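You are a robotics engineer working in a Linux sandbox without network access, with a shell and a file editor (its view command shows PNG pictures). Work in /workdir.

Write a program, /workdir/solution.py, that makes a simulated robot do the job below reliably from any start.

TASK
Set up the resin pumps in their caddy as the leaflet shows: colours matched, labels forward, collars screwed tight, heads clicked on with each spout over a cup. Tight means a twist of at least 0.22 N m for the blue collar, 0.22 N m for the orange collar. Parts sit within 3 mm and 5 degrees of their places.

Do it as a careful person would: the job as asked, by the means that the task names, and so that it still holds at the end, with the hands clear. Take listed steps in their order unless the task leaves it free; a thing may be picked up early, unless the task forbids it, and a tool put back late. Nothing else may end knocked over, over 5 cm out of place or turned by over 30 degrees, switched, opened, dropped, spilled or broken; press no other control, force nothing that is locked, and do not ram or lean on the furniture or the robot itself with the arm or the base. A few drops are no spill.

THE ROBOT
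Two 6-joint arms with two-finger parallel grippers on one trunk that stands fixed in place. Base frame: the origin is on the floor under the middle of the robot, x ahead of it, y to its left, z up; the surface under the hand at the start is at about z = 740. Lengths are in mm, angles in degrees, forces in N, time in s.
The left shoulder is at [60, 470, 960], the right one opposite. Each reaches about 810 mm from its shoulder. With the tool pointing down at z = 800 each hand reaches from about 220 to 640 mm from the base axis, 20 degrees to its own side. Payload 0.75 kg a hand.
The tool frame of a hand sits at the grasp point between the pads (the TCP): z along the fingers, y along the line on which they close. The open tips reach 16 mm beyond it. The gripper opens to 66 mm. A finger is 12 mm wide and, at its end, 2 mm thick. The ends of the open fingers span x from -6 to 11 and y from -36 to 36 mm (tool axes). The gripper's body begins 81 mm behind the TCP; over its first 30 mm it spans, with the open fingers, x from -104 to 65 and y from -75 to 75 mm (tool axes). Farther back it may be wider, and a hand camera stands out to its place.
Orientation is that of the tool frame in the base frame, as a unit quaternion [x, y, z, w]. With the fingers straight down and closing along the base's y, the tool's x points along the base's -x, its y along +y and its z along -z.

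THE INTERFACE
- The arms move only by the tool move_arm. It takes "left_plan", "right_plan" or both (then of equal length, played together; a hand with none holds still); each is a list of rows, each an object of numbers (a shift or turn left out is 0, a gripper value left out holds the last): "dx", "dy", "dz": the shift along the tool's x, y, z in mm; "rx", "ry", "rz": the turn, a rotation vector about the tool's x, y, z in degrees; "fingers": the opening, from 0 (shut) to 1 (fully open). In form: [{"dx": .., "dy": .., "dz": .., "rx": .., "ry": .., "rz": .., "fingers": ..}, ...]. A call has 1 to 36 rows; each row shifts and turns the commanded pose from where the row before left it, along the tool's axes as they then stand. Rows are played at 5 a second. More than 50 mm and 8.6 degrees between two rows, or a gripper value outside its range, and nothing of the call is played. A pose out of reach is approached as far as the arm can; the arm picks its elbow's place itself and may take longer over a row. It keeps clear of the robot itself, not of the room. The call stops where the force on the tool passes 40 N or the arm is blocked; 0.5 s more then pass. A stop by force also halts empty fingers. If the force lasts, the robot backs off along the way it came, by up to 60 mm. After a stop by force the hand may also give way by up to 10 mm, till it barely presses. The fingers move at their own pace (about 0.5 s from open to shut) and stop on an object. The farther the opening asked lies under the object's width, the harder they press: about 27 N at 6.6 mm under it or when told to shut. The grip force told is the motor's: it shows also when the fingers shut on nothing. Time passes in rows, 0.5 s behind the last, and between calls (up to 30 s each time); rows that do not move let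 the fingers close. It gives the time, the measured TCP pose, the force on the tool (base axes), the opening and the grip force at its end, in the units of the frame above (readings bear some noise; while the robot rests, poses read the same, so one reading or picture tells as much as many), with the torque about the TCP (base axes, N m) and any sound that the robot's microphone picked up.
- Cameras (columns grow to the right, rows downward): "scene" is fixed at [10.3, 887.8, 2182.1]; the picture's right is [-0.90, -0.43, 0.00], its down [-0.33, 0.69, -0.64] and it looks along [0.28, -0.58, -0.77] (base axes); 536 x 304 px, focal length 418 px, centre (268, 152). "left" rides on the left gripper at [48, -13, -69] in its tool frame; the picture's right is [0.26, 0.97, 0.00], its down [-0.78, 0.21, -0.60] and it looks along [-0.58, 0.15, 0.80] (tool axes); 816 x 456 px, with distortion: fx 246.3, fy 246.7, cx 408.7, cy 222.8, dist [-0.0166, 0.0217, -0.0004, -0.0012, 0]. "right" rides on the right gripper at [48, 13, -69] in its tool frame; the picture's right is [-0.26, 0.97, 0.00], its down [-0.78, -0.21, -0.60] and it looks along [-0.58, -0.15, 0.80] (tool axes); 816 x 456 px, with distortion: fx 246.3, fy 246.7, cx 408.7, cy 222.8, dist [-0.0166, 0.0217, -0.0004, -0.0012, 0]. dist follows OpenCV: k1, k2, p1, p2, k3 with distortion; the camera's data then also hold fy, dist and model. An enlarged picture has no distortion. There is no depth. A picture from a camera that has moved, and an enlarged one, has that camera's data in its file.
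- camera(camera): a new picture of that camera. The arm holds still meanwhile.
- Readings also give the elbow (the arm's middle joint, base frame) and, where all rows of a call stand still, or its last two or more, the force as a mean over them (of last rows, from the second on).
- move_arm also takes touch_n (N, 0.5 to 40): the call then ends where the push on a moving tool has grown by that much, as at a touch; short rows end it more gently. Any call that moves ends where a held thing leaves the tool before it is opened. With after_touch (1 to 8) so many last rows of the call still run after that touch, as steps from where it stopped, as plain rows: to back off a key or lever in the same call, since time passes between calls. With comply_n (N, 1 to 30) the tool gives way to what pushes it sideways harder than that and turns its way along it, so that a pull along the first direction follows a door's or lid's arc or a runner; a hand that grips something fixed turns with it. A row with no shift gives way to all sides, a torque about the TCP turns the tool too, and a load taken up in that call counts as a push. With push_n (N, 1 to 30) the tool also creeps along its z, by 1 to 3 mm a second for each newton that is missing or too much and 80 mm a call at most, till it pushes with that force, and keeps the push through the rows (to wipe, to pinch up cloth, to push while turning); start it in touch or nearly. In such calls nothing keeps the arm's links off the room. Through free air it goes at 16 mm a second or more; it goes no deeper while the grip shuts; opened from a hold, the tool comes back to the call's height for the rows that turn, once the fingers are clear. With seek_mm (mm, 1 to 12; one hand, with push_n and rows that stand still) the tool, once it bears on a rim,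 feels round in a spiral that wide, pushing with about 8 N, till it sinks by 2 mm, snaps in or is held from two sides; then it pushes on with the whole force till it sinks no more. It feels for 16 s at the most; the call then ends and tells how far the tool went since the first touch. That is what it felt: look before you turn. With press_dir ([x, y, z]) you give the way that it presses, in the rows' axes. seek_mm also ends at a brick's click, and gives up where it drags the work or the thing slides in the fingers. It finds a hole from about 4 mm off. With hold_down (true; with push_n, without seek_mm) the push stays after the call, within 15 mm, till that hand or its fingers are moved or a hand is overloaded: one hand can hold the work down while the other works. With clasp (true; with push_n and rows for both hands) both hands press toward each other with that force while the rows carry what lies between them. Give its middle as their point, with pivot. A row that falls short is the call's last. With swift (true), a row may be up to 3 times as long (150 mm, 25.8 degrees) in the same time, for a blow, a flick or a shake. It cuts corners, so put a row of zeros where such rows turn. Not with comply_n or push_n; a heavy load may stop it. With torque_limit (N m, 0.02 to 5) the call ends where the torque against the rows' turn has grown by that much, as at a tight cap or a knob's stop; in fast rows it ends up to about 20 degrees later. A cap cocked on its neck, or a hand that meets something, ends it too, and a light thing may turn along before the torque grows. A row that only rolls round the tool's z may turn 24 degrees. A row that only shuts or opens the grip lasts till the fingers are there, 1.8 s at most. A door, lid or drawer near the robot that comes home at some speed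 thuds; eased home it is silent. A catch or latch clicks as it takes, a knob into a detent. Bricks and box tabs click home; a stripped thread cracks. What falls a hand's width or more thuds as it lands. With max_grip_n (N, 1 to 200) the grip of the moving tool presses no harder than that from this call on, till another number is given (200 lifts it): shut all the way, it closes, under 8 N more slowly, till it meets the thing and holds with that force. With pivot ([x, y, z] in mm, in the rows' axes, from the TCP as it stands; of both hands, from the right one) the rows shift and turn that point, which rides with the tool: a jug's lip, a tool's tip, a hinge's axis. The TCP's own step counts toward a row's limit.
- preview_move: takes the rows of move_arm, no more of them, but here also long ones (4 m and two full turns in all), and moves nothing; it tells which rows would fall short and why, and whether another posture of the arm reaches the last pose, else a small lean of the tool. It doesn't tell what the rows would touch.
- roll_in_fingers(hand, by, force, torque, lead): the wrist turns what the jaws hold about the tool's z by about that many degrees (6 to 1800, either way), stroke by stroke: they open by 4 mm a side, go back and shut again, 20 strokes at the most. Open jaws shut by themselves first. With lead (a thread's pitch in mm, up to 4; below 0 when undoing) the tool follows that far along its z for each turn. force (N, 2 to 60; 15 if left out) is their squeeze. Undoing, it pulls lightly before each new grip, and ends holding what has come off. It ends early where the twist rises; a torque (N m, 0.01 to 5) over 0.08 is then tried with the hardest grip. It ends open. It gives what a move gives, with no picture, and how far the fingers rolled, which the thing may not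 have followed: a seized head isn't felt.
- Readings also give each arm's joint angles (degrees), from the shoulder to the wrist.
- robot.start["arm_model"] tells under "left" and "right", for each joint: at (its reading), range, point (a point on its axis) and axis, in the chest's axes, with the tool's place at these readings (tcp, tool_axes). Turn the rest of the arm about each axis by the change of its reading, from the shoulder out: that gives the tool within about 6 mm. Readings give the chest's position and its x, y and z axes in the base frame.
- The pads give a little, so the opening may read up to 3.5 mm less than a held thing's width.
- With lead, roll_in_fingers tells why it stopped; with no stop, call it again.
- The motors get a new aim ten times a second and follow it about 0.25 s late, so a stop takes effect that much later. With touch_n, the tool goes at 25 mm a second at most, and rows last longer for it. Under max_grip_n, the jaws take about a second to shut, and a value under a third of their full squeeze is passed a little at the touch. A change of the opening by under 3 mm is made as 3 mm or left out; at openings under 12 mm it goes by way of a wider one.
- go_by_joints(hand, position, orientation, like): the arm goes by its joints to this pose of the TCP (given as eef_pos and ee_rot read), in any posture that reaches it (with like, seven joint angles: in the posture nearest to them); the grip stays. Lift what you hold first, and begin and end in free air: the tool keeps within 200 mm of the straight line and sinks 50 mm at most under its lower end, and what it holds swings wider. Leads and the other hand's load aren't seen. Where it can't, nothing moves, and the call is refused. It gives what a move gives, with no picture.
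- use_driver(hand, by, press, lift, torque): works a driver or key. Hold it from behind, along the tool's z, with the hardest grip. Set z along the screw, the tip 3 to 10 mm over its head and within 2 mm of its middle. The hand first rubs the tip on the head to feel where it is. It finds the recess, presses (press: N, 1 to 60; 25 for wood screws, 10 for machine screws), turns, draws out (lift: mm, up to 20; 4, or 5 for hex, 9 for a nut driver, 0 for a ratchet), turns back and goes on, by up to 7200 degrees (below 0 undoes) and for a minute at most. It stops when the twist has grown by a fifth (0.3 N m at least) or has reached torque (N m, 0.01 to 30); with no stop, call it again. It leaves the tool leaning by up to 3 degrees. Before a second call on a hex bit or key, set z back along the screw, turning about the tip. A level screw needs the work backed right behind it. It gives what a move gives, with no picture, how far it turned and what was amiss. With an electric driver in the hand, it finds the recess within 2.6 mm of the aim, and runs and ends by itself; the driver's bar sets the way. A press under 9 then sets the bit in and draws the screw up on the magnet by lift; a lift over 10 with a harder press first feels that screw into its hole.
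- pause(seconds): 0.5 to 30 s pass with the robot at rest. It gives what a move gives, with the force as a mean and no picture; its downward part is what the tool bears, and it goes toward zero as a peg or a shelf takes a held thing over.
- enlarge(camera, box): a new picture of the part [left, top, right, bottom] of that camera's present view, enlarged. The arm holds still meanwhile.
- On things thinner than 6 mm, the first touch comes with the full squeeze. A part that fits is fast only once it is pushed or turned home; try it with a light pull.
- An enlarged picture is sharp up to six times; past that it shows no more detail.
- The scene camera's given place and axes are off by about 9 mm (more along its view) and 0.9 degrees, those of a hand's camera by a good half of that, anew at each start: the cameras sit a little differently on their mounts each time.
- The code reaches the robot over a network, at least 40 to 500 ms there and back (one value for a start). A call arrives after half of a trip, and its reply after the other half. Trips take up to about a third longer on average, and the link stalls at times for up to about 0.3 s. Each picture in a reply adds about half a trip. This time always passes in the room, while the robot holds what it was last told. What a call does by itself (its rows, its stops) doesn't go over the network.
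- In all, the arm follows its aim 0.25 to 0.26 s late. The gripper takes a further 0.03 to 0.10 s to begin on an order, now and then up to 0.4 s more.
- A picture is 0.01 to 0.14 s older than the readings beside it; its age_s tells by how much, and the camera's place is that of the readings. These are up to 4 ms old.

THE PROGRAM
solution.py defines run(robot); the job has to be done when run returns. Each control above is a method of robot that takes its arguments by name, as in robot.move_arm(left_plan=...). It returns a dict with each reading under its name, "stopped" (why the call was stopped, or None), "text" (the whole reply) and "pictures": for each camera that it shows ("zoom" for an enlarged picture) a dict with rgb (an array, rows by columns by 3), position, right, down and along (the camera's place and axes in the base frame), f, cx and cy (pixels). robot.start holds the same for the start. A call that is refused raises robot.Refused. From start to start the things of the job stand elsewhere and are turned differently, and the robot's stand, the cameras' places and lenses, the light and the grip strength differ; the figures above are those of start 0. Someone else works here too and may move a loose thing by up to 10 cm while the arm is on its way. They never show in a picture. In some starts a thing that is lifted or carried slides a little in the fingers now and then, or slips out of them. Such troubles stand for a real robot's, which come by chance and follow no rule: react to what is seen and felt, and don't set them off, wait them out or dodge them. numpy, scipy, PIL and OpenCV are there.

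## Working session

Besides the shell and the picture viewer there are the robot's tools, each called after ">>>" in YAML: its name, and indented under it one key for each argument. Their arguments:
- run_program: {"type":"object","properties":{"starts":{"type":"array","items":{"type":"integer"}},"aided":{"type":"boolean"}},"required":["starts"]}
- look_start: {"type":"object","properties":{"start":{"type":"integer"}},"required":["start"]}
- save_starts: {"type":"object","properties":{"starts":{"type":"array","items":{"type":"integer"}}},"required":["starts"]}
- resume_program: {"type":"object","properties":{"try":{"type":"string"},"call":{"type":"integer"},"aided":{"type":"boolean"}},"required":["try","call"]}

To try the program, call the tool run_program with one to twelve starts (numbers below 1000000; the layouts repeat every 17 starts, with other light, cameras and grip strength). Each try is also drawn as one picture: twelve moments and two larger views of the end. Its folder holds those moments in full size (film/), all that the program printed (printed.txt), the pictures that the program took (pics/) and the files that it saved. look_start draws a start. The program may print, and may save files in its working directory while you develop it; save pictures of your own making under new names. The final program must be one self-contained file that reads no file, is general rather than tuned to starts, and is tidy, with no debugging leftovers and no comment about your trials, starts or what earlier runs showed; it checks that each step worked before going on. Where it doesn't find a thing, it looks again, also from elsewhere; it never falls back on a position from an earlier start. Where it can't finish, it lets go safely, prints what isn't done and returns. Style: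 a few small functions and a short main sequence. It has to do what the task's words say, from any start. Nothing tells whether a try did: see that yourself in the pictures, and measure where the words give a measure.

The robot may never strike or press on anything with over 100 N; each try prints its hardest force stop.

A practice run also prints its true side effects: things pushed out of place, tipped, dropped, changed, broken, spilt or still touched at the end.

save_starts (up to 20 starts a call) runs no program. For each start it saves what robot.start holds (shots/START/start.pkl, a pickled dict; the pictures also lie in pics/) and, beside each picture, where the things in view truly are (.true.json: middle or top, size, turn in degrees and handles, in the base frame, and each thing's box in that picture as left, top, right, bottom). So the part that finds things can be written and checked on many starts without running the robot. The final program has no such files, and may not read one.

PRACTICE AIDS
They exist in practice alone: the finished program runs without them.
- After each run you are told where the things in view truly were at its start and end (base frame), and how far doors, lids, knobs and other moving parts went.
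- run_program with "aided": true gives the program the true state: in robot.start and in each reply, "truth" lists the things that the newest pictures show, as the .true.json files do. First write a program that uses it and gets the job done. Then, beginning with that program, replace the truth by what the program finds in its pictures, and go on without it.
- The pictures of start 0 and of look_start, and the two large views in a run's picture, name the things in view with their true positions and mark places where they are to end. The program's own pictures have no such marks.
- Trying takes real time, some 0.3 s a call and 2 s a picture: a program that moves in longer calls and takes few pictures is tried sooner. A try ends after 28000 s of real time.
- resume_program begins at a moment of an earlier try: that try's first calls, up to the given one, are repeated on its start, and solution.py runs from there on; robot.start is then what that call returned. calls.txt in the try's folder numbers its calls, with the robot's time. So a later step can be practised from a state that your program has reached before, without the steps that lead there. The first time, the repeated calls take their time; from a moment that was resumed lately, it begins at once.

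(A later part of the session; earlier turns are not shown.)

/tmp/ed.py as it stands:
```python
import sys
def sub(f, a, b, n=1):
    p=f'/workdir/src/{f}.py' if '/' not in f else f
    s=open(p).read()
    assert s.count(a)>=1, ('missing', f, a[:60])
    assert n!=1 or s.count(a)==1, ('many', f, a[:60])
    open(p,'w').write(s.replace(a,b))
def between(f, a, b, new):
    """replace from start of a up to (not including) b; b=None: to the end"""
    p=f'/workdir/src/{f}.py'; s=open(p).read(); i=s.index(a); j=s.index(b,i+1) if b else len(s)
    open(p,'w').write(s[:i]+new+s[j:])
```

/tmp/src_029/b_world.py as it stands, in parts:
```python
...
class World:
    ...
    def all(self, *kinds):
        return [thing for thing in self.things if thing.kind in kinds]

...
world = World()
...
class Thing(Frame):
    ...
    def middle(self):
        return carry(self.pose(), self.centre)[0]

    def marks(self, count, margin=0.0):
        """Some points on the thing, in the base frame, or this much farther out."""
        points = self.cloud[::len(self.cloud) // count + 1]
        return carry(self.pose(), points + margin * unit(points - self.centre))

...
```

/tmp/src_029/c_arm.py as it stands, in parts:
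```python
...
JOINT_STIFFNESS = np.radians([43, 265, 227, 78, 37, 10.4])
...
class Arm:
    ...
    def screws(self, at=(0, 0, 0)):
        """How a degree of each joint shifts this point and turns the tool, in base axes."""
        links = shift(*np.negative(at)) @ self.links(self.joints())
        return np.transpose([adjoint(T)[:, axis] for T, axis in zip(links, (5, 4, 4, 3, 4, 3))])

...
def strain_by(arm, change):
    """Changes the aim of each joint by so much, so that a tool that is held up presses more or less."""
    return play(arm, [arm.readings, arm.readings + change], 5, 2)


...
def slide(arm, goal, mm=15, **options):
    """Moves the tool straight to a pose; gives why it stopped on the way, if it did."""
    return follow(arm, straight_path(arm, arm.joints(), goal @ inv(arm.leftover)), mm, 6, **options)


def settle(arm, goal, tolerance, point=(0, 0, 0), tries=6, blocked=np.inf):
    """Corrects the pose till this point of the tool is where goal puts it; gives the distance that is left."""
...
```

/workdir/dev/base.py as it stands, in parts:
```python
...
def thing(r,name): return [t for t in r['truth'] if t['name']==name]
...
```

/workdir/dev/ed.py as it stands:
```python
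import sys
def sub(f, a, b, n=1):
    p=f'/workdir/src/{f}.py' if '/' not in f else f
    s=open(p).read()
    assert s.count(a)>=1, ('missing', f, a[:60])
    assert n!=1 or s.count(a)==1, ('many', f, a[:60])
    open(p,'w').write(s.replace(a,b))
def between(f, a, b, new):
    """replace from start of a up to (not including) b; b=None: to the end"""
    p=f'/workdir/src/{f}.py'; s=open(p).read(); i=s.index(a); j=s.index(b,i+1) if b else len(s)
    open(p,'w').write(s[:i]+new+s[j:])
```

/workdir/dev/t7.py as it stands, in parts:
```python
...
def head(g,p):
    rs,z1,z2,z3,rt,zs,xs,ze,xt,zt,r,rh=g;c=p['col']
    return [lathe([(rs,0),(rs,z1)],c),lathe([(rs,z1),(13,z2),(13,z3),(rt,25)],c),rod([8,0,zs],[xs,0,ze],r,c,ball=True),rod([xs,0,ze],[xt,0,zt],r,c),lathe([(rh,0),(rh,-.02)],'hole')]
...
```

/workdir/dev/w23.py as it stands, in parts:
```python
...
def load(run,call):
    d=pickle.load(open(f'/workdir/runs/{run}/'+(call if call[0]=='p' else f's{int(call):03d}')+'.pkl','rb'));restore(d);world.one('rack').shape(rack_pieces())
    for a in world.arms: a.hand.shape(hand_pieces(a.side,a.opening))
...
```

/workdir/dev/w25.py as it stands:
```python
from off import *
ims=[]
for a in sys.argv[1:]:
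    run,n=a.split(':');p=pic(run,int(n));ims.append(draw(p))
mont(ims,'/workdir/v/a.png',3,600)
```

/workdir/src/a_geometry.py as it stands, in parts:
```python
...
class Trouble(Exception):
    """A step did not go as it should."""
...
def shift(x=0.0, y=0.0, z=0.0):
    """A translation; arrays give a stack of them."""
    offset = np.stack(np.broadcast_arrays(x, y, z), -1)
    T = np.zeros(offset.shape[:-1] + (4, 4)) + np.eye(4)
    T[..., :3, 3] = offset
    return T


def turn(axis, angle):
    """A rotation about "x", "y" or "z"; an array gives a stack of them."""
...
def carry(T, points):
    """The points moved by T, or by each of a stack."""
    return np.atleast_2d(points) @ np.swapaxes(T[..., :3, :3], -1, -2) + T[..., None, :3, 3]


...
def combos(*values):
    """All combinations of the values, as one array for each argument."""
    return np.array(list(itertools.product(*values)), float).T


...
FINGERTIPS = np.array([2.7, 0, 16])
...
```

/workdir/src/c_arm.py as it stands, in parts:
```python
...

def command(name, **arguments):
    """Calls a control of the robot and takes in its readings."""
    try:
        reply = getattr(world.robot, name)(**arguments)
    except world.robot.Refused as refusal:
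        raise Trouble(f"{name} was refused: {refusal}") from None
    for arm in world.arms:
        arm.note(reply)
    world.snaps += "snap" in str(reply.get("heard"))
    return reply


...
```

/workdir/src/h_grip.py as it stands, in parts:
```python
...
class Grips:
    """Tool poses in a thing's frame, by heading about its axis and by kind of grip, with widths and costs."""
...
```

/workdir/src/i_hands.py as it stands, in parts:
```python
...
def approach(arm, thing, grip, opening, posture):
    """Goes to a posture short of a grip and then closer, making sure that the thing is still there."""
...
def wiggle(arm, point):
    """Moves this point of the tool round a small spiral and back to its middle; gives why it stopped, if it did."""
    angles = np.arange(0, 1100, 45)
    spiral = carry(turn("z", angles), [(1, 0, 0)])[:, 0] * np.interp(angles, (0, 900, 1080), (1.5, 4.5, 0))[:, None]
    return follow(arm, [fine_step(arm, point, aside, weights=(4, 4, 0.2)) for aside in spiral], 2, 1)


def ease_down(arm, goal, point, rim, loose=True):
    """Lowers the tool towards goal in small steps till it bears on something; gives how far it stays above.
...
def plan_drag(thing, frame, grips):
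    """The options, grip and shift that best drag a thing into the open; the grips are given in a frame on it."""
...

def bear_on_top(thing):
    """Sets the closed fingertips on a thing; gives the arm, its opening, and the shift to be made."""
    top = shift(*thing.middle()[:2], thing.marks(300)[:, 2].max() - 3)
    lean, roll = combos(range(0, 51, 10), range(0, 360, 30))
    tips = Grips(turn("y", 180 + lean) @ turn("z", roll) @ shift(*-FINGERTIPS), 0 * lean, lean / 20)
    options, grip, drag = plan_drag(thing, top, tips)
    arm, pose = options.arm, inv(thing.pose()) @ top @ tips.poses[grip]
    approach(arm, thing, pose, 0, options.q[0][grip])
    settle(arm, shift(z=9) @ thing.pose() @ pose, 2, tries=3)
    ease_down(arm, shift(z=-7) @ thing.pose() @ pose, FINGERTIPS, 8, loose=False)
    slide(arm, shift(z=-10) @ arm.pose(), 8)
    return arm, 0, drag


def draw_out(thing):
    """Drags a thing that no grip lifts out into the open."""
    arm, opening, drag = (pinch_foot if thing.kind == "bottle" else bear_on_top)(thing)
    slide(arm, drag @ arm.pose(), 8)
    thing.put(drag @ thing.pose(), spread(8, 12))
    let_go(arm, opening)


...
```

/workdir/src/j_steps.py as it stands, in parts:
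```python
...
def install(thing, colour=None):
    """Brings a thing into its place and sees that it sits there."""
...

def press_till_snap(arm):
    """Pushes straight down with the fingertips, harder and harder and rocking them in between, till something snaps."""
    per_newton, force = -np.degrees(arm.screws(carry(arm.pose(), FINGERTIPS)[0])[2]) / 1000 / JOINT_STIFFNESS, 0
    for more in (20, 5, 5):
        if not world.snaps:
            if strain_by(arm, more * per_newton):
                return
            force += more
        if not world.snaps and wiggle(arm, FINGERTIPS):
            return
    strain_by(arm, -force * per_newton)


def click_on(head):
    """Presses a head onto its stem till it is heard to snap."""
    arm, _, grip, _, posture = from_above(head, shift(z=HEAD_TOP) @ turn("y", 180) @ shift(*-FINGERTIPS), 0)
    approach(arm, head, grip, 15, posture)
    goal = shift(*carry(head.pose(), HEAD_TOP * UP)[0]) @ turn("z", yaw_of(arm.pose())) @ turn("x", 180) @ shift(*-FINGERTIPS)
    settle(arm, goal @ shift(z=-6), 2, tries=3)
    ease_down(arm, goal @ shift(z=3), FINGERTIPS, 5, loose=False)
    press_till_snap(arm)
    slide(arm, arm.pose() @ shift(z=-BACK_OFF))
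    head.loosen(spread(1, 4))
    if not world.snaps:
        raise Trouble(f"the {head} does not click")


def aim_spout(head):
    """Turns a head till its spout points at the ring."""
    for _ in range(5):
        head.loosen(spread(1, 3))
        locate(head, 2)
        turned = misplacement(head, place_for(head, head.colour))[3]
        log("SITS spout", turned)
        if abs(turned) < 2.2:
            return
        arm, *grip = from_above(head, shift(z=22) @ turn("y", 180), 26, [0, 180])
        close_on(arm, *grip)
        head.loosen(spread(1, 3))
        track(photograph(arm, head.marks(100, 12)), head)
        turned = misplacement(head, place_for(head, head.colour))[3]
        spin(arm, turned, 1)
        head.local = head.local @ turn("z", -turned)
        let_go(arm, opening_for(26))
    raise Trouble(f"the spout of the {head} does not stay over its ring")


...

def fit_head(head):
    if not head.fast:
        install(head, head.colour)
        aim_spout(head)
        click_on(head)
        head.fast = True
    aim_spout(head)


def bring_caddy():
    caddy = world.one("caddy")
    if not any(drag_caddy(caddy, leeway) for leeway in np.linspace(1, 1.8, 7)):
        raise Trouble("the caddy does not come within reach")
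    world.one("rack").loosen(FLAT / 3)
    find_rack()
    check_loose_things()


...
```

```bash
cd /workdir; W=200 dev/lg 033_start44 329 366 | grep -v "PIC\|settle\|fine" | cut -c1-200; echo; W=200 dev/lg 033_start44 620 640 | grep -v "PIC\|settle\|fine"; echo; W=200 dev/lg 033_start36 100 112 | grep -v "PIC\|settle\|fine"; for s in 35 38 49; do grep "blocked" runs/033_start$s/log.txt | cut -c1-200; done
```

```text
[329] orange pump q 0.98 seen 0.68 chi 2 [1.5 1. -1.8] tilt 0/0 yaw -64/-65
[329] SITS orange pump [2.4 -1.4 0.2 -0. ]
[329] >> install blue collar blue
[329] >> locate blue collar 1
[330] right 17 [593.1, -229.1, 815.3] F [-6.4, -3.7, 2.4] w 65.6 
[331] blue collar q 0.95 seen 1.00 chi 0 [0.2 0.6 1.2] tilt 19/19 yaw 26/-168
[331] SITS blue collar [264.1 -132.7 19.4 0. ]
[331] >> plan_transfer blue collar 8
[331] << plan none
[331] >> plan_transfer blue collar 0
[331] << plan none
[331] >> plan_transfer blue collar -4
[331] << plan none
[331] >> draw_out blue collar
[332] right 34 [591.8, -234.9, 810.3] F [-8.6, -7.7, 3.0] w 0.0 
[333] right 4 [591.3, -240.0, 811.6] F [9.4, 8.6, -5.0] w 0.0 
[334] blue collar q 0.97 seen 0.98 chi 0 [0.2 0.6 1.2] tilt 19/19 yaw 27/-168
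[335] right 6 [598.7, -249.6, 796.3] F [-10.4, -6.6, 2.9] w 0.0 
[336] blue collar q 0.94 seen 0.88 chi 1 [0.1 0.6 1.2] tilt 19/19 yaw 27/-168
[337] right 4 [611.7, -262.2, 787.4] F [-10.1, -6.3, 3.2] w 0.0 
[338] right 3 [611.5, -260.9, 785.9] F [-9.7, -5.3, 3.7] w 0.0 
[339] right 3 [611.9, -260.5, 783.6] F [-4.9, -2.9, 3.6] w 0.0 
[340] right 3 [612.4, -260.1, 781.9] F [-2.5, -1.4, 4.0] w 0.0 
[341] right 3 [612.0, -260.5, 779.0] F [-2.7, -2.4, 2.5] w 0.0 
[342] right 3 [611.2, -260.1, 777.4] F [-8.6, -6.3, 4.5] w 0.0 
[343] right 3 [612.1, -260.5, 776.7] F [-9.0, -5.3, 6.6] w 0.0 
[344] right 3 [613.0, -260.5, 776.1] F [-10.2, -5.0, 9.3] w 0.0 
[345] right 3 [614.5, -260.1, 775.3] F [-10.4, -6.7, 10.7] w 0.0 
[346] right 4 [615.0, -259.6, 775.2] F [-9.2, -5.1, 6.8] w 0.0 
[346] << ease_down 4.0
[347] right 4 [619.2, -262.0, 773.8] F [-7.5, -3.7, 10.6] w 0.0 
[348] right 12 [585.9, -211.8, 769.5] F [-5.8, -8.1, 6.9] w 0.0 
[348] >> let_go right 0
[349] right 2 [585.8, -211.4, 769.5] F [-5.6, -8.0, 6.9] w 0.0 
[350] right 6 [559.0, -180.5, 796.9] F [10.4, 9.7, -5.6] w 0.0 
[350] >> locate blue collar 1
[351] right 6 [554.0, -213.7, 828.7] F [10.5, 7.1, -2.7] w 8.0 
[352] << refit 0
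[354] right 11 [543.4, -209.5, 824.1] F [8.6, 5.9, -3.1] w 9.0 
[355] << refit 0
[357] right 22 [552.1, -233.5, 863.7] F [-6.1, -2.3, 1.5] w 9.0 
[358] << refit 0
[359] >> scan 15
[360] right 7 [529.6, -242.9, 999.0] F [1.0, 0.7, -3.7] w 65.9 heard: thud
[361] caddy q 0.69 seen 0.27 chi 1 [0.7 -0.3 -0. ] tilt 0/0 yaw 178/178
[361] rack q 0.97 seen 0.23 chi 2 [1.8 0.1 -0.2] tilt 0/0 yaw -86/-86
[361] board q 1.00 seen 0.48 chi 3 [0.8 1.3 -0.2] tilt 0/0 yaw 100/-80
[361] blue collar q 1.00 seen 1.00 chi 0 [0.6 0.6 2.3] tilt 9/0 yaw -0/152
[361] blue collar q 1.00 seen 1.00 chi 0 [0.7 0.6 2.4] tilt 9/0 yaw -0/152
[362] right 7 [492.9, -289.0, 832.1] F [0.8, 0.5, 3.2] w 65.9 
[363] blue collar q 0.64 seen 1.00 chi 2 [0.7 0.6 1.8] tilt 8/0 yaw 0/152
[363] SITS blue collar [200.6 -129.3 8.2 0. ]
[363] >> plan_transfer blue collar 8
[363] << plan 2.8 right w35.7 h150 lean-40 at[-5.6 3.2 17.7] None [401.3 -116.7 879.3] cpu 0.5
[363] >> pick_up blue collar 
[364] right 8 [470.7, -273.1, 810.6] F [6.0, 5.2, -4.3] w 56.0 
[365] right 5 [471.9, -278.3, 806.7] F [-0.6, 0.5, 3.1] w 56.0 
[366] blue collar q 0.63 seen 1.00 chi 5 [0.7 0.7 1.5] tilt 7/0 yaw 0/152

[620] right 5 [413.6, -106.2, 1013.0] F [10.2, 10.0, 2.3] w 65.6 
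[621] blue head q 0.91 seen 0.82 chi 2 [-0.4 1.4 -0.7] tilt 1/0 yaw 83/173
[622] right 13 [353.7, -71.0, 1002.7] F [-1.6, -5.9, -0.3] w 65.6 
[623] blue head q 0.96 seen 0.94 chi 4 [0.2 1.2 -0.9] tilt 1/0 yaw 83/173
[623] SITS spout -4.843392460860195
[624] right 20 [403.6, -114.2, 973.2] F [-5.3, -4.6, -1.8] w 45.4 
[625] blue head q 0.95 seen 0.78 chi 1 [0.3 1.4 -1. ] tilt 1/0 yaw 83/173
[626] right 5 [401.4, -115.6, 952.2] F [1.0, 0.6, 2.9] w 45.4 
[627] blue head q 0.94 seen 0.82 chi 1 [0.4 1.4 -0.9] tilt 1/0 yaw 83/173
[628] right 5 [399.0, -115.6, 929.9] F [1.1, 0.5, 2.6] w 45.4 
[629] right 3 [399.7, -114.5, 928.5] F [-6.6, -5.9, -1.4] w 45.4 
[630] right 3 [401.3, -113.9, 928.3] F [-6.1, -7.2, -0.7] w 45.4 
[631] right 2 {'max_grip_n': 200} [401.5, -113.8, 928.3] F [-6.5, -6.1, -0.3] w 24.6 
[632] blue head q 0.92 seen 0.81 chi 0 [0.9 1.4 -0.9] tilt 1/0 yaw 83/173
[633] right 8 [402.9, -113.5, 928.5] F [-3.2, -0.9, 2.5] w 24.6 heard: pop
[633] >> let_go right 46
[634] right 2 [402.8, -113.8, 928.6] F [-7.1, -7.6, -2.3] w 46.4 heard: snap
[635] right 6 [403.3, -114.0, 970.2] F [-0.2, 0.1, -4.0] w 46.4 
[635] >> locate blue head 2
[636] right 8 [366.6, -64.6, 1010.3] F [3.0, 6.8, -0.6] w 65.9 
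[637] blue head q 0.96 seen 0.82 chi 1 [1.3 1.2 -0.7] tilt 1/0 yaw 85/175
[638] right 10 [428.9, -127.0, 1002.1] F [-2.8, -1.0, 1.1] w 65.9 
[639] blue head q 0.91 seen 0.87 chi 1 [1.2 1.1 -0.7] tilt 1/0 yaw 85/175
[639] SITS spout -2.314361230273647
[640] right 10 [396.8, -114.0, 976.3] F [9.6, 9.2, 1.7] w 46.1 

[100] right 4 [581.9, -130.5, 826.4] F [0.6, -0.9, 2.0] w 66.1 
[101] right 4 [581.7, -134.4, 824.5] F [3.2, 3.2, -4.1] w 66.1 
[102] caddy q 0.84 seen 0.78 chi 1 [-4.5 -4. -0. ] tilt 0/0 yaw -160/-160
[103] right 6 [589.7, -131.0, 811.1] F [-15.4, -9.0, 1.3] w 66.1 
[104] caddy q 0.84 seen 0.75 chi 1 [-4.5 -4.1 -0. ] tilt 0/0 yaw -160/-160
[105] right 3 [588.8, -132.0, 809.7] F [-2.3, -1.0, 2.0] w 66.1 
[106] right 5 [593.8, -130.6, 783.3] F [-14.7, -8.5, 2.5] w 66.1 
[107] right 2 {'max_grip_n': 200} [594.4, -130.3, 783.5] F [2.0, 2.0, 4.2] w 55.7 
[108] right 14 [547.1, -128.2, 782.9] F [-6.6, -5.2, 0.1] w 7.6 stopped in row 9 (right hand): the held thing left the tool; the commanded pose is now the measured one
[109] right 6 {'comply_n': 1} [547.1, -128.2, 782.9] F [-6.9, -4.1, -0.7] w 7.6 
[109] >> let_go right 66.0
[110] right 2 [547.7, -130.1, 783.2] F [-5.9, -3.7, 0.2] w 65.5 
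[111] right 6 [536.7, -132.0, 823.7] F [12.3, 7.4, -3.9] w 65.5 
[111] >> drag_caddy caddy 1.1333333333333333
[111] >> locate caddy 1 
[112] right 6 [495.7, -116.0, 935.1] F [10.9, 9.5, 0.4] w 65.5 
[91 t179]     move_arm right 8 {} [356.6, -111.2, 781.7] F [-1.8, -2.0, 0.7] w 54.2  stopped in row 6 (right hand): the arm was blocked; the commanded pose is now the measured one
[77 t167]     move_arm right 30 {} [492.5, -37.3, 777.1] F [3.5, 5.7, -1.5] w 56.7  stopped in row 7 (right hand): the arm was blocked; the commanded pose is now the measured one
[77 t165]     move_arm right 9 {} [347.4, -125.5, 783.9] F [2.8, 5.4, -0.4] w 52.4  stopped in row 7 (right hand): the arm was blocked; the commanded pose is now the measured one
```

```bash
cd /workdir; grep -h -o "heard: .*" runs/02[5-9]*/log.txt runs/03*/log.txt | cut -c1-60 | sort | uniq -c; grep -l "heard: pop" runs/*/log.txt; grep -n "snaps\|\.fast" src/*.py; cd dev; python3 - <<'E'
import pickle
calls,st=pickle.load(open('/workdir/runs/033_start44/calls.pkl','rb'))
print([ (i,c[2].get('heard')) for i,c in enumerate(calls) if c[2].get('heard')])
E
grep -n "PIC" ../runs/033_start44/log.txt | awk -F'[][ ]' '$2>=331 && $2<=336' | head; grep -n "PIC" ../runs/033_start49/log.txt | awk -F'[][ ]' '$2>=324 && $2<=347'
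```

```text
      4 heard: pop
     80 heard: snap
      2 heard: snap | hardest press of base, trunk or arm so far: 69
      4 heard: thud
      1 heard: thud | hardest press of base, trunk or arm so far: 69
runs/026_start7/log.txt
runs/028_start34/log.txt
runs/029_start37/log.txt
runs/033_start44/log.txt
src/b_world.py:8:        self.covariance, self.snaps = np.zeros((0, 0)), 0
src/b_world.py:77:        self.fast = False  # screwed tight or clicked on
src/c_arm.py:145:    world.snaps += "snap" in str(reply.get("heard"))
src/g_look.py:131:    if thing.fast:
src/i_hands.py:97:    return [world.one("bottle", base.colour), base] + [collar] * collar.fast
src/j_steps.py:61:        world.snaps = 0
src/j_steps.py:122:    """Pushes straight down with the fingertips, harder and harder and rocking them in between, till something snaps."""
src/j_steps.py:125:        if not world.snaps:
src/j_steps.py:129:        if not world.snaps and wiggle(arm, FINGERTIPS):
src/j_steps.py:144:    if not world.snaps:
src/j_steps.py:177:    collar.fast = True
src/j_steps.py:181:    if not head.fast:
src/j_steps.py:185:        head.fast = True
[(359, 'thud'), (616, 'snap'), (632, 'pop'), (633, 'snap'), (727, 'snap')]
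679:[331 t561] PIC 110 right f 819
692:[334 t589] PIC 111 right f 843
696:[336 t591] PIC 112 right f 762
674:[324 t553] PIC 107 right f 1002
686:[326 t575] PIC 108 right f 825
690:[328 t577] PIC 109 right f 723
722:[345 t604] PIC 110 right f 831
725:[346 t604] PIC 111 right f 246
727:[347 t604] PIC 112 right f 1021
```

```bash
cd /workdir; for r in 026_start7 028_start34 029_start37; do grep -n -B3 -A3 "heard: pop" runs/$r/log.txt | grep -v "PIC\|settle\|fine" | cut -c1-190; echo; done; grep -h "hardest press" runs/*/log.txt | cut -c1-50 | head -3; grep -l "hardest press" runs/*/log.txt; cd dev; python3 w25.py 033_start44:110 033_start44:112 033_start49:107 033_start49:112
```

```text
1203-[606 t1269]   fused blue head q 0.91 seen 0.83 chi 1 err [-2.7  0.8 -0.4] tilt 1/0 yaw 89/179
1204-[607 t1272]     move_arm right 9 {} [398.7, -110.5, 928.6] F [-3.5, -2.7, 3.8] w 24.4  
1205-[607 t1272] >> let_go right 46
1206:[608 t1274]     move_arm right 2 {} [398.6, -110.4, 928.6] F [0.8, 0.8, 0.8] w 46.4  heard: pop
1207-[609 t1276]     move_arm right 7 {} [396.6, -111.0, 973.1] F [-0.4, -1.0, -5.8] w 46.4  
1208-[609 t1276] >> locate blue head 2
1209-[610 t1278]     move_arm right 4 {} [378.3, -63.8, 1002.7] F [-7.7, -11.8, -4.3] w 66.0  

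1176-[582 t1086]     move_arm right 2 {'max_grip_n': 200} [384.0, -100.9, 930.4] F [-7.6, -7.9, -0.6] w 24.5  
1178-[583 t1086]   fused blue head q 0.93 seen 0.82 chi 0 err [-1.2 -3.6  0.2] tilt 1/0 yaw 86/176
1179:[584 t1088]     move_arm right 6 {} [384.3, -100.7, 930.5] F [-7.7, -7.9, -0.2] w 24.5  heard: pop
1180-[584 t1088] >> let_go right 46
1181-[585 t1090]     move_arm right 2 {} [384.6, -100.6, 930.4] F [-7.0, -8.0, -1.2] w 46.5  heard: snap
1182-[586 t1092]     move_arm right 6 {} [385.6, -101.1, 975.0] F [0.1, -0.2, -5.3] w 46.5  

1402-[697 t1216]     move_arm right 2 {'max_grip_n': 200} [384.5, -109.9, 926.2] F [-0.7, -1.5, 1.5] w 24.2  
1404-[698 t1216]   fused blue head q 0.91 seen 0.72 chi 0 err [ 3.4  1.5 -1.1] tilt 1/0 yaw 101/-169
1405:[699 t1218]     move_arm right 6 {} [384.0, -110.1, 926.2] F [-2.2, -2.5, 1.3] w 24.2  heard: pop
1406-[699 t1218] >> let_go right 46
1407-[700 t1219]     move_arm right 2 {} [384.2, -109.8, 926.0] F [1.2, 1.9, 3.2] w 46.2  heard: snap
1408-[701 t1220]     move_arm right 6 {} [385.0, -108.8, 970.1] F [-0.2, 0.9, -3.8] w 46.2  

[712 t1333]     move_arm left 12 {} [-52.8, -141.1
[713 t1334]     move_arm right 2 {} [283.0, -91.6,
[714 t1337]     move_arm right 7 {} [300.2, -90.8,
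runs/026_start6/log.txt
```

View /workdir/v/a.png

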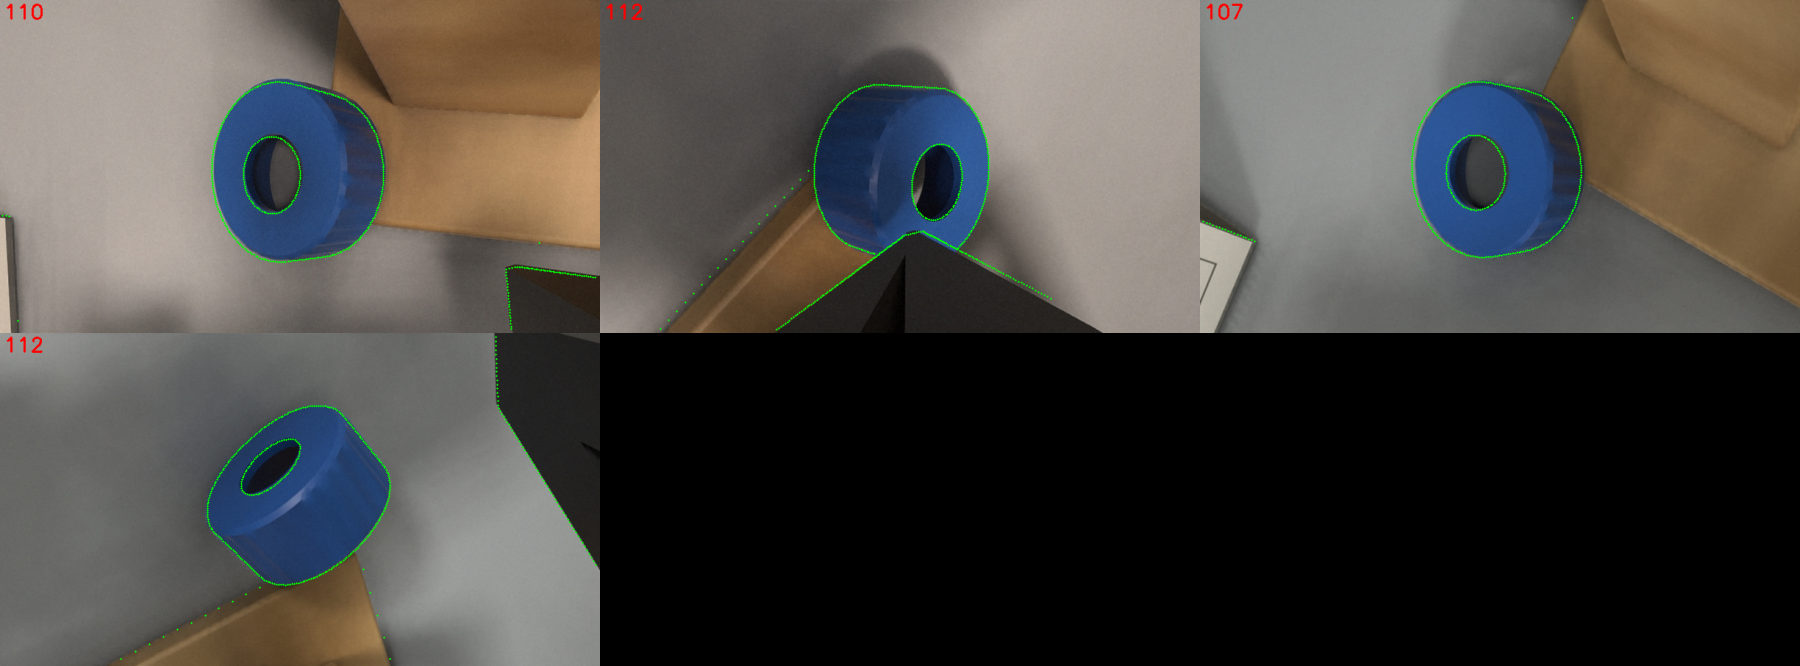

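```bash
cd /workdir; sed -n 100,186p src/g_look.py; sed -n 1,14p src/a_geometry.py; sed -n 1,12p src/b_world.py; cat dev/mkres dev/m_col.py; ls runs/033_start44/s3*.pkl runs/033_start49/s3*.pkl
```

```text
    """Looks over the table, from one place after another and closer at what may be them, till these things are found."""
    spots = [np.array([*spot, TABLE + 10]) for spot in SEARCH_SPOTS]
    if near is not None:
        spots = sorted(spots + [np.r_[near[:2], TABLE + 10]], key=lambda spot: norm(spot - near))
    agenda, followed = [(spot, slant) for slant in (15, 45) for spot in spots], []
    for _ in range(count):
        if agenda and not all(thing.known for thing in things):
            spot, slant = agenda.pop(0)
            with contextlib.suppress(Trouble):
                for lead in scan(spot, things, slant):
                    tried = sum(norm(lead - other) < 70 for other in followed)
                    if tried < 2:
                        followed.append(lead)
                        agenda.insert(1 + 3 * tried, (lead, 20 + 25 * tried))
    missing = [str(thing) for thing in things if not thing.known]
    if missing:
        raise Trouble("cannot find the " + ", ".join(missing))


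def sight(thing, views, arms):
    """Looks at a thing till it has been seen from so many sides; tells whether it was seen at all."""
    directions, found = [], 0
    for slant in (15, 45, 35, 25, 50)[:views + 2]:
        found += found < views and view(thing, slant, directions, arms)
    return found > 0


def locate(thing, views=2, arms=None):
    """Makes sure where a thing is; if it is gone, looks where it may have dropped into, and then everywhere."""
    if thing.known and sight(thing, views, arms):
        return
    if thing.fast:
        raise Trouble(f"cannot make out the {thing}")
    last = thing.middle() if thing.middle()[2] > TABLE else None
    for base, local in thing.seats.items():
        thing.put(base.pose() @ local, spread(3, 3), base)
        if sight(thing, views, arms):
            return
    for _ in range(3):
        thing.known = False
        search(thing, near=last)
        if sight(thing, views, arms):
            return
    thing.known = False
    raise Trouble(f"cannot make out the {thing}")


def find_leaflet(leaflet):
    for y in (-100, 0, -200):
        if not leaflet.known:
            spot = np.array([740, y, TABLE + 60])
            arm = look(world.arms[::-1], spot, 470, 55, [(0.3, 1, -0.7), (0.3, -1, -0.7)])
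            place_leaflet(leaflet, photograph(arm, spot + combos((-150, 300), (-400, 400), (-60, 260)).T))


def find_rack():
    rack = world.one("rack")
    locate(rack, 1)
    rack.shape(rack_pieces())
    for pump in world.all("pump"):
        pump.seats[rack] = shift(*RACK_HOLE[pump.colour])
        pump.put(rack.pose() @ pump.seats[rack], spread(1.5, 1.5))


def check_loose_things():
    for thing in sorted(world.all(*LOOSE), key=lambda thing: thing.middle()[1]):
        locate(thing, 1)


def survey():
    """Finds everything on the table, and learns the errors of both arms from the caddy."""
    for arm in world.arms:
        park(arm)
        for y in (350, 250, 150):
            if find_fingers(arm):
                break
            look([arm], np.array([300, y * arm.side, TABLE]), 330, 10)
    for arm in world.arms[::-1]:
        locate(world.one("caddy"), 4, [arm])
    find_rack()
    find_leaflet(world.one("leaflet"))
    search(*world.all(*LOOSE))
    with contextlib.suppress(Trouble):
        search(world.one("board"), near=world.all("bottle")[0].middle(), count=5)
    check_loose_things()


"""Sets up two resin pumps in their caddy: bottles, pumps, collars, heads and cups.

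The hand cameras fit solid models to their pictures. One Kalman filter holds the
poses of all things together with the errors of both arms. Grips and paths are
chosen by reach and clearance, and every step is looked at before the next begins.
Lengths are in mm, angles in degrees, forces in N.
"""
import contextlib
import functools
import itertools

import cv2
import numpy as np
from numpy.linalg import inv, norm
# ---------------------------------------------------------------- what is known of the world

class World:
    """The robot, the things, and the covariance of all that is estimated."""

    def begin(self, robot):
        self.robot, self.frames, self.things, self.arms = robot, [], [], []
        self.covariance, self.snaps = np.zeros((0, 0)), 0

    def enrol(self, frame, spread):
        """Adds the frame's unknowns to the filter and gives their place in it."""
        count = len(self.covariance)
#!/bin/bash
# mkres RUN CALL|pNNN main.py : dev build that resumes from the mark at that call (or the state at a picture)
cd /workdir; python3 - "$@" <<'P'
import sys,base64,zlib,pickle
run,call,main=sys.argv[1:4]
d=pickle.load(open(f'runs/{run}/'+(call if call[0]=='p' else f's{int(call):03d}')+'.pkl','rb'));d.pop('jpg',0)
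b=base64.b64encode(zlib.compress(pickle.dumps(d))).decode()
open('/tmp/res_main.py','w').write(f'\nimport base64, zlib\nSTATE = zlib.decompress(base64.b64decode("{b}"))\n'+open(main).read())
P
./build.sh dev /tmp/res_main.py

def run(robot):
    resume(robot, STATE)
    attempt(install, world.one("collar", "blue"), "blue")
runs/033_start44/s329.pkl
runs/033_start49/s322.pkl
runs/033_start49/s387.pkl
```

```bash
cd /workdir/dev; python3 - <<'E'
from ed import *
sub('a_geometry','import itertools\n','import itertools\nimport re\n')
sub('b_world','self.covariance, self.snaps = np.zeros((0, 0)), 0','self.covariance = np.zeros((0, 0))')
sub('c_arm','''    world.snaps += "snap" in str(reply.get("heard"))
    return reply
''','''    listen(str(reply.get("heard")))
    return reply
''')
sub('c_arm','''def command(name''','''def listen(sounds):
    """A snap fastens the head that is nearest to a hand, and a pop frees it."""
    hands = np.array([arm.pose()[:3, 3] for arm in world.arms])
    for sound in re.findall("snap|pop", sounds):
        min(world.all("head"), key=lambda head: norm(hands - head.middle(), axis=1).min()).fast = sound == "snap"


def command(name''')
sub('j_steps','        world.snaps = 0\n','')
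between('j_steps','def press_till_snap','def click_on','''def press_till_snap(arm, head):
    """Pushes straight down with the fingertips, harder and harder and rocking them in between, till the head snaps."""
    per_newton, force = -np.degrees(arm.screws(carry(arm.pose(), FINGERTIPS)[0])[2]) / 1000 / JOINT_STIFFNESS, 0
    for more in (20, 5, 5):
        if not head.fast:
            if strain_by(arm, more * per_newton):
                return
            force += more
        if not head.fast and wiggle(arm, FINGERTIPS):
            return
    strain_by(arm, -force * per_newton)


''')
sub('j_steps','    press_till_snap(arm)\n','    press_till_snap(arm, head)\n')
sub('j_steps','''    if not world.snaps:
        raise Trouble(f"the {head} does not click")
''','')
sub('j_steps','"""Presses a head onto its stem till it is heard to snap."""','"""Presses a head onto its stem."""')
sub('j_steps','        if abs(turned) < 2.2:','        if abs(turned) < (3 if head.fast else 2):')
between('j_steps','def fit_head','def bring_caddy','''def fit_head(head):
    """Sets a head on, aims it and clicks it home; one that pops loose while it is turned is clicked on again."""
    for _ in range(4):
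        if not head.fast:
            install(head, head.colour)
            aim_spout(head)
        if not head.fast:
            click_on(head)
        aim_spout(head)
        if head.fast:
            return
    raise Trouble(f"the {head} does not click")


''')
between('i_hands','def bear_on_top','def draw_out','''def bear_on_top(thing):
    """Sets the fingertips on a thing, on either side of a collar's hole; gives the arm, its opening, and the shift to be made."""
    top, opening = shift(*thing.middle()[:2], thing.marks(300)[:, 2].max() - 3), 24 * (thing.kind == "collar")
    lean, roll = combos(range(0, 51, 10), range(0, 360, 30))
    tips = Grips(turn("y", 180 + lean) @ turn("z", roll) @ shift(*-FINGERTIPS), 0 * lean + opening / 4, lean / 20)
    options, grip, drag = plan_drag(thing, top, tips)
    arm, pose = options.arm, inv(thing.pose()) @ top @ tips.poses[grip]
    approach(arm, thing, pose, opening, options.q[0][grip])
    settle(arm, shift(z=9) @ thing.pose() @ pose, 2, tries=3)
    ease_down(arm, shift(z=-7) @ thing.pose() @ pose, FINGERTIPS, 8, loose=False)
    slide(arm, shift(z=-10) @ arm.pose(), 8)
    return arm, opening, drag


''')
E
cd ..; dev/mkres 033_start44 329 dev/m_col.py; grep -c preview runs/033_start44/log.txt runs/033_start49/log.txt; grep -n preview runs/033_start44/calls.txt runs/033_start49/calls.txt| cut -c1-80; sed -n 328,331p runs/033_start44/calls.txt | cut -c1-150
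```

```text
2539 solution.py
runs/033_start44/log.txt:2
runs/033_start49/log.txt:0
runs/033_start44/calls.txt:577:577 1099.0 s preview_move
runs/033_start44/calls.txt:692:692 1281.5 s preview_move
328 556.7 s move_arm
329 556.9 s enlarge
330 561.2 s move_arm
331 561.4 s enlarge
```

>>> resume_program:
  try: "033_start44"
  call: 329
  aided: true

```text
start 44: the program ran to its end; ended at 682 s after 66 calls; force stops 0; side effects: none; picture: runs/034_start44/film.png
truly, at the start (base frame, mm): pump caddy middle [547.0, -99.0, 760.0], turned -93.0 degrees; square resin bottle middle [470.0, 165.0, 812.0], turned -145.0 degrees; blue pump middle [589.0, -403.0, 830.0], turned -86.0 degrees; dosing cup middle [405.0, 74.0, 769.0], turned 103.0 degrees; square hardener bottle middle [551.0, 252.0, 812.0], turned 139.0 degrees; orange pump middle [584.0, -323.0, 830.0], turned -86.0 degrees; dosing cup middle [437.0, 282.0, 756.0], turned -168.0 degrees; blue collar middle [619.0, -269.0, 754.0], turned -168.0 degrees; blue pump head middle [413.0, -385.0, 758.0], turned 19.0 degrees; orange collar middle [399.0, -290.0, 757.0], turned 70.0 degrees; orange pump head middle [559.0, -497.0, 753.0], turned 20.0 degrees; bottle board middle [501.0, 157.0, 744.0], turned -80.0 degrees; pump board middle [512.0, -368.0, 806.0], turned -86.0 degrees
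truly, at the end (base frame, mm): pump caddy middle [346.0, -86.0, 760.0], turned 178.0 degrees; square resin bottle middle [401.0, -116.0, 820.0], turned 178.0 degrees; blue pump middle [401.0, -115.0, 842.0], turned -41.0 degrees; dosing cup middle [405.0, 74.0, 769.0], turned 103.0 degrees; square hardener bottle middle [290.0, -112.0, 820.0], turned 177.0 degrees; orange pump middle [291.0, -112.0, 842.0], turned -65.0 degrees; dosing cup middle [437.0, 282.0, 756.0], turned -168.0 degrees; blue collar middle [401.0, -116.0, 889.0], turned -153.0 degrees; blue pump head middle [412.0, -385.0, 758.0], turned 19.0 degrees; orange collar middle [399.0, -290.0, 757.0], turned 69.0 degrees; orange pump head middle [558.0, -498.0, 753.0], turned 20.0 degrees; pump board middle [511.0, -368.0, 806.0], turned -87.0 degrees; bottle board middle [501.0, 157.0, 744.0], turned -80.0 degrees; leaflet middle [779.0, -28.0, 873.0], turned -84.0 degrees
```

```bash
cd /workdir; W=150 dev/lg 034_start44 0 32 | grep -v "PIC\|settle\|fine"; dev/mkres 033_start49 322 dev/m_col.py
```

```text
[0] >> install blue collar blue
[0] >> locate blue collar 1
[1] right 17 [592.8, -228.8, 815.8] F [-11.7, -7.7, 1.4] w 65.6 
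[2] blue collar q 0.95 seen 1.00 chi 0 [0.2 0.6 1.2] tilt 19/19 yaw 26/-168
[2] SITS blue collar [264.2 -132.8 19.4 0. ]
[2] >> plan_transfer blue collar 8
[2] << plan none
[2] >> plan_transfer blue collar 0
[2] << plan none
[2] >> plan_transfer blue collar -4
[2] << plan none
[2] >> draw_out blue collar
[3] right 34 [592.4, -235.9, 809.7] F [-10.1, -7.2, 2.2] w 24.0 
[4] right 4 [590.1, -238.6, 810.9] F [11.3, 9.0, -4.5] w 24.0 
[5] blue collar q 0.97 seen 1.00 chi 0 [0.2 0.6 1.2] tilt 19/19 yaw 27/-168
[6] right 6 [599.6, -249.2, 796.9] F [-9.8, -7.3, 2.9] w 24.0 
[7] blue collar q 0.94 seen 0.99 chi 1 [0.2 0.6 1.2] tilt 19/19 yaw 27/-168
[8] right 4 [612.5, -258.6, 789.6] F [-2.2, 0.2, 1.8] w 24.0 
[9] right 3 [610.1, -261.4, 787.7] F [-1.3, -0.1, 3.7] w 24.0 
[10] right 3 [610.1, -261.4, 787.4] F [-5.1, -1.4, 5.9] w 23.7 
[11] right 3 [610.8, -260.5, 787.0] F [-6.1, -1.7, 8.7] w 23.7 
[12] right 3 [611.1, -260.3, 786.5] F [-9.6, -4.2, 11.4] w 23.7 
[13] right 3 [611.9, -259.1, 786.2] F [-10.1, -4.5, 12.5] w 23.7 
[14] right 3 [612.5, -257.8, 785.8] F [-11.6, -5.1, 15.4] w 23.7 
[15] right 3 [610.5, -258.4, 771.7] F [-5.0, -1.4, 6.5] w 23.7 
[16] right 3 [611.7, -257.2, 771.2] F [-7.2, -3.6, 8.3] w 23.4 
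[17] right 3 [614.4, -255.7, 770.6] F [0.2, 1.6, 8.4] w 23.4 
[18] right 3 [614.4, -255.1, 770.4] F [-5.0, -0.8, 11.2] w 23.0 
[19] right 4 [615.1, -254.1, 770.1] F [5.9, 6.3, 4.3] w 23.0 
[19] << ease_down -0.8
[20] right 4 [617.9, -251.9, 769.5] F [2.4, 4.3, 8.9] w 23.7 
[21] right 12 [591.5, -223.9, 765.0] F [-6.3, -11.4, 8.2] w 23.0 
[21] >> let_go right 24
[22] right 2 [591.4, -223.5, 764.9] F [-6.1, -11.6, 8.0] w 23.0 
[23] right 6 [559.3, -183.5, 792.2] F [9.6, 8.2, -5.1] w 24.0 
[23] >> locate blue collar 1
[24] right 6 [553.1, -213.6, 826.6] F [9.8, 7.2, -3.3] w 65.9 
[25] << refit 0
[26] blue collar q 0.91 seen 0.86 chi 0 [0.1 -0.7 1. ] tilt 89/90 yaw 173/-159
[27] blue collar q 0.99 seen 0.88 chi 2 [-0.2 -0.1 1.9] tilt 90/90 yaw -142/-159
[27] SITS blue collar [257.5 -120.8 90.2 -0. ]
[27] >> plan_transfer blue collar 8
[27] << plan 6.0 right w35.7 h165 lean-60 at[-8.4 2.2 15. ] None [401.1 -116.7 879.3] cpu 5.1
[27] >> pick_up blue collar 
[28] right 8 [592.3, -217.8, 802.9] F [-11.1, -9.0, 2.5] w 56.0 
[29] right 5 [594.7, -222.6, 808.4] F [13.1, 9.6, -3.7] w 56.0 
[30] blue collar q 0.94 seen 1.00 chi 0 [-0.4 -0.1 1.7] tilt 90/90 yaw -145/-159
[31] right 6 [602.2, -228.1, 789.8] F [-11.4, -7.3, 2.9] w 56.0 
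[32] blue collar q 0.98 seen 1.00 chi 0 [-0.3 -0.2 1.7] tilt 90/90 yaw -148/-159
2539 solution.py
```

>>> resume_program:
  try: "033_start49"
  call: 322
  aided: true

```text
start 49: the program ran to its end; ended at 770 s after 80 calls; force stops 0; side effects: none; picture: runs/035_start49/film.png
truly, at the start (base frame, mm): pump caddy middle [517.0, -94.0, 760.0], turned -91.0 degrees; square resin bottle middle [668.0, 106.0, 791.0], turned -91.0 degrees; blue pump middle [603.0, -383.0, 830.0], turned -90.0 degrees; dosing cup middle [484.0, 243.0, 769.0], turned -18.0 degrees; square hardener bottle middle [614.0, 188.0, 812.0], turned -86.0 degrees; orange pump middle [602.0, -303.0, 830.0], turned -90.0 degrees; dosing cup middle [531.0, 63.0, 769.0], turned -89.0 degrees; blue collar middle [635.0, -234.0, 753.0], turned -159.0 degrees; blue pump head middle [357.0, -311.0, 752.0], turned 144.0 degrees; orange collar middle [592.0, -436.0, 757.0], turned 109.0 degrees; orange pump head middle [505.0, -456.0, 752.0], turned 31.0 degrees; pump board middle [528.0, -343.0, 806.0], turned -90.0 degrees; bottle board middle [505.0, 146.0, 744.0], turned -88.0 degrees
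truly, at the end (base frame, mm): pump caddy middle [324.0, -79.0, 760.0], turned 179.0 degrees; square resin bottle middle [379.0, -107.0, 820.0], turned 179.0 degrees; blue pump middle [377.0, -107.0, 842.0], turned -9.0 degrees; dosing cup middle [483.0, 244.0, 769.0], turned -18.0 degrees; square hardener bottle middle [269.0, -106.0, 820.0], turned 179.0 degrees; orange pump middle [270.0, -105.0, 842.0], turned -77.0 degrees; dosing cup middle [529.0, 64.0, 769.0], turned -89.0 degrees; blue collar middle [660.0, -248.0, 749.0], turned -178.0 degrees; blue pump head middle [357.0, -311.0, 752.0], turned 144.0 degrees; orange collar middle [593.0, -437.0, 757.0], turned 109.0 degrees; orange pump head middle [505.0, -456.0, 752.0], turned 31.0 degrees; pump board middle [528.0, -344.0, 806.0], turned -89.0 degrees; leaflet middle [791.0, 21.0, 873.0], turned -91.0 degrees; bottle board middle [504.0, 146.0, 744.0], turned -89.0 degrees
no grip takes the blue collar
no grip takes the blue collar
no grip takes the blue collar
no grip takes the blue collar
```

```bash
cd /workdir; W=150 dev/lg 035_start49 0 80 | grep -v "PIC\|settle\|fine\|plan" | head -90
```

```text
[0] >> install blue collar blue
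[0] >> locate blue collar 1
[1] right 14 [581.5, -212.1, 860.7] F [-8.9, -6.9, 1.3] w 65.4 
[2] blue collar q 0.97 seen 1.00 chi 1 [2.4 5.1 1.4] tilt 16/16 yaw 3/-160
[2] SITS blue collar [285.2 -134.7 15.9 0. ]
[2] >> draw_out blue collar
[3] right 13 [595.1, -212.7, 805.9] F [-6.2, -6.0, 2.4] w 23.9 
[4] blue collar q 0.98 seen 0.99 chi 1 [2.3 5.1 1.4] tilt 16/16 yaw 3/-160
[5] right 5 [611.0, -215.8, 792.6] F [-8.0, -5.6, 3.4] w 23.9 
[6] blue collar q 0.98 seen 0.93 chi 1 [2.3 5.1 1.4] tilt 16/16 yaw 3/-160
[7] right 5 [629.2, -222.4, 786.7] F [-9.0, -5.8, 4.6] w 23.9 
[8] right 4 [627.8, -223.2, 786.3] F [7.9, 5.9, -6.4] w 23.9 
[9] right 3 [626.3, -223.1, 781.1] F [1.7, 1.1, 2.6] w 23.9 
[10] right 3 [626.5, -224.0, 776.6] F [-0.5, -1.4, 3.0] w 23.9 
[11] right 3 [626.5, -223.6, 776.3] F [0.1, 1.1, 2.2] w 23.9 
[12] right 3 [627.7, -223.6, 774.6] F [-1.5, -0.2, 3.5] w 23.9 
[13] right 3 [627.7, -223.1, 772.4] F [-0.1, -1.2, 3.2] w 23.9 
[14] right 3 [627.5, -223.6, 769.8] F [-1.9, -0.6, 5.5] w 23.9 
[15] right 3 [628.1, -223.5, 769.3] F [-3.5, -1.3, 5.5] w 23.9 
[16] right 3 [629.2, -222.6, 767.6] F [-3.0, -1.2, 6.9] w 24.2 
[17] right 3 [629.2, -222.3, 767.2] F [-4.6, -3.1, 5.0] w 24.2 
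[17] << ease_down -2.1
[18] right 4 [632.1, -219.6, 765.9] F [-10.4, -3.3, 11.4] w 23.2 
[19] right 12 [627.3, -183.4, 766.3] F [-7.2, -11.9, 8.3] w 22.9 
[19] >> let_go right 24
[20] right 2 [626.3, -181.1, 766.3] F [-5.5, -9.0, 8.6] w 22.9 
[21] right 6 [577.8, -147.6, 786.6] F [8.7, 7.9, -6.0] w 23.9 
[21] >> locate blue collar 1
[22] right 26 [585.0, -180.7, 826.0] F [-10.3, -5.9, 0.6] w 65.7 
[23] << refit 0
[24] blue collar q 1.00 seen 1.00 chi 0 [3.2 5.1 0.4] tilt 15/15 yaw 1/-170
[25] blue collar q 0.94 seen 1.00 chi 3 [2.8 5.6 1. ] tilt 15/15 yaw 0/-170
[25] SITS blue collar [293.7 -135.1 15.2 0. ]
[25] >> draw_out blue collar
[26] right 8 [606.6, -212.1, 808.1] F [-3.8, -3.9, 3.2] w 23.6 
[27] blue collar q 0.93 seen 1.00 chi 1 [2.3 5.7 0.7] tilt 15/15 yaw -0/-170
[28] right 5 [618.6, -222.0, 792.7] F [-8.3, -6.2, 3.3] w 23.6 
[29] blue collar q 0.94 seen 0.98 chi 0 [2.3 5.8 0.8] tilt 15/15 yaw -0/-170
[30] right 4 [637.0, -229.0, 786.2] F [-9.9, -7.2, 4.0] w 23.6 
[31] right 4 [636.5, -228.1, 789.1] F [12.0, 7.7, -6.0] w 23.6 
[32] right 3 [634.6, -229.7, 787.2] F [4.3, 3.2, -4.8] w 23.6 
[33] right 3 [634.4, -230.0, 783.0] F [-3.2, -2.8, 3.5] w 23.6 
[34] right 3 [633.7, -230.9, 778.0] F [-6.3, -4.8, 3.7] w 23.6 
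[35] right 3 [635.4, -229.2, 778.9] F [3.1, 2.8, -0.2] w 23.6 
[36] right 3 [635.8, -228.8, 779.0] F [0.6, 0.6, 3.2] w 23.6 
[37] right 3 [635.2, -229.2, 775.6] F [0.6, -0.7, 3.1] w 23.6 
[38] right 3 [634.8, -229.0, 773.3] F [-5.1, -3.8, 5.0] w 23.6 
[39] right 3 [635.0, -227.6, 772.5] F [-5.5, -4.6, 6.6] w 23.2 
[40] right 3 [635.0, -226.4, 769.8] F [-1.6, -0.9, 5.5] w 23.9 
[41] right 3 [634.6, -225.3, 769.0] F [-7.8, -4.8, 8.4] w 23.9 
[41] << ease_down -1.9
[42] right 4 [636.8, -223.5, 768.7] F [-21.0, -10.1, 19.6] w 23.6 
[43] right 12 [626.2, -211.9, 769.4] F [-5.6, -15.9, 12.4] w 22.6 
[43] >> let_go right 24
[44] right 2 [626.1, -211.6, 769.4] F [-5.1, -14.3, 12.0] w 22.6 
[45] right 6 [574.6, -155.0, 785.9] F [11.0, 9.2, -6.4] w 23.6 
[45] >> locate blue collar 1
[46] right 8 [575.1, -190.0, 827.3] F [9.8, 7.1, -2.3] w 66.0 
[47] << refit 0
[48] blue collar q 0.99 seen 0.83 chi 0 [3.4 5. -0.3] tilt 15/15 yaw -1/177
[49] blue collar q 0.97 seen 0.87 chi 2 [3. 5.6 0.5] tilt 15/15 yaw -1/177
[49] SITS blue collar [300. -135.6 15. 0. ]
[49] >> draw_out blue collar
[50] right 8 [609.5, -215.2, 803.3] F [-7.0, -8.0, 3.5] w 24.2 
[51] right 5 [613.3, -215.7, 809.1] F [1.2, 0.5, -4.2] w 24.2 
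[52] blue collar q 0.94 seen 1.00 chi 0 [2.7 5.6 0.4] tilt 15/15 yaw -2/177
[53] right 6 [626.3, -225.0, 790.3] F [-9.2, -7.5, 3.1] w 24.2 
[54] right 5 [624.8, -223.7, 795.7] F [11.2, 8.5, -5.5] w 24.2 
[55] blue collar q 0.95 seen 0.97 chi 1 [2.9 5.6 0.4] tilt 15/15 yaw -2/177
[56] right 6 [642.0, -234.4, 786.2] F [-10.5, -5.6, 3.9] w 24.2 
[57] right 3 [642.2, -234.5, 782.8] F [-9.4, -6.7, 3.9] w 24.2 
[58] right 3 [642.0, -233.4, 779.4] F [-10.1, -7.2, 4.8] w 24.2 
[59] right 3 [643.4, -232.2, 779.1] F [-2.6, -2.1, 3.4] w 24.2 
[60] right 3 [642.7, -233.0, 778.0] F [-2.8, -0.6, 2.6] w 24.2 
[61] right 3 [641.1, -233.9, 774.5] F [-7.4, -6.6, 4.3] w 23.9 
[62] right 3 [642.0, -233.5, 773.2] F [-9.4, -6.5, 6.3] w 23.9 
[63] right 3 [642.8, -231.6, 772.0] F [-3.2, -2.6, 5.1] w 23.9 
[64] right 3 [642.8, -231.5, 771.9] F [-8.2, -5.4, 7.5] w 23.6 
[65] right 3 [643.2, -231.3, 771.6] F [-9.1, -5.9, 9.9] w 23.6 
[66] right 4 [644.0, -229.9, 770.9] F [3.2, 2.6, 0.9] w 23.9 
[66] << ease_down 0.4
[67] right 4 [646.3, -228.8, 768.9] F [-8.6, -4.6, 9.3] w 23.6 
[68] right 12 [623.4, -202.1, 769.5] F [-7.7, -13.0, 10.7] w 23.6 
[68] >> let_go right 24
[69] right 2 [623.3, -201.7, 769.4] F [-7.1, -13.5, 10.2] w 23.6 
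[70] right 6 [578.8, -156.9, 789.0] F [10.9, 8.9, -6.6] w 24.2 
[70] >> locate blue collar 1
[71] right 8 [583.7, -196.9, 827.7] F [10.9, 6.7, -4.1] w 66.0 
[72] << refit 0
[73] blue collar q 0.98 seen 0.79 chi 0 [3.4 4.2 -0.3] tilt 1/0 yaw -2/-178
```

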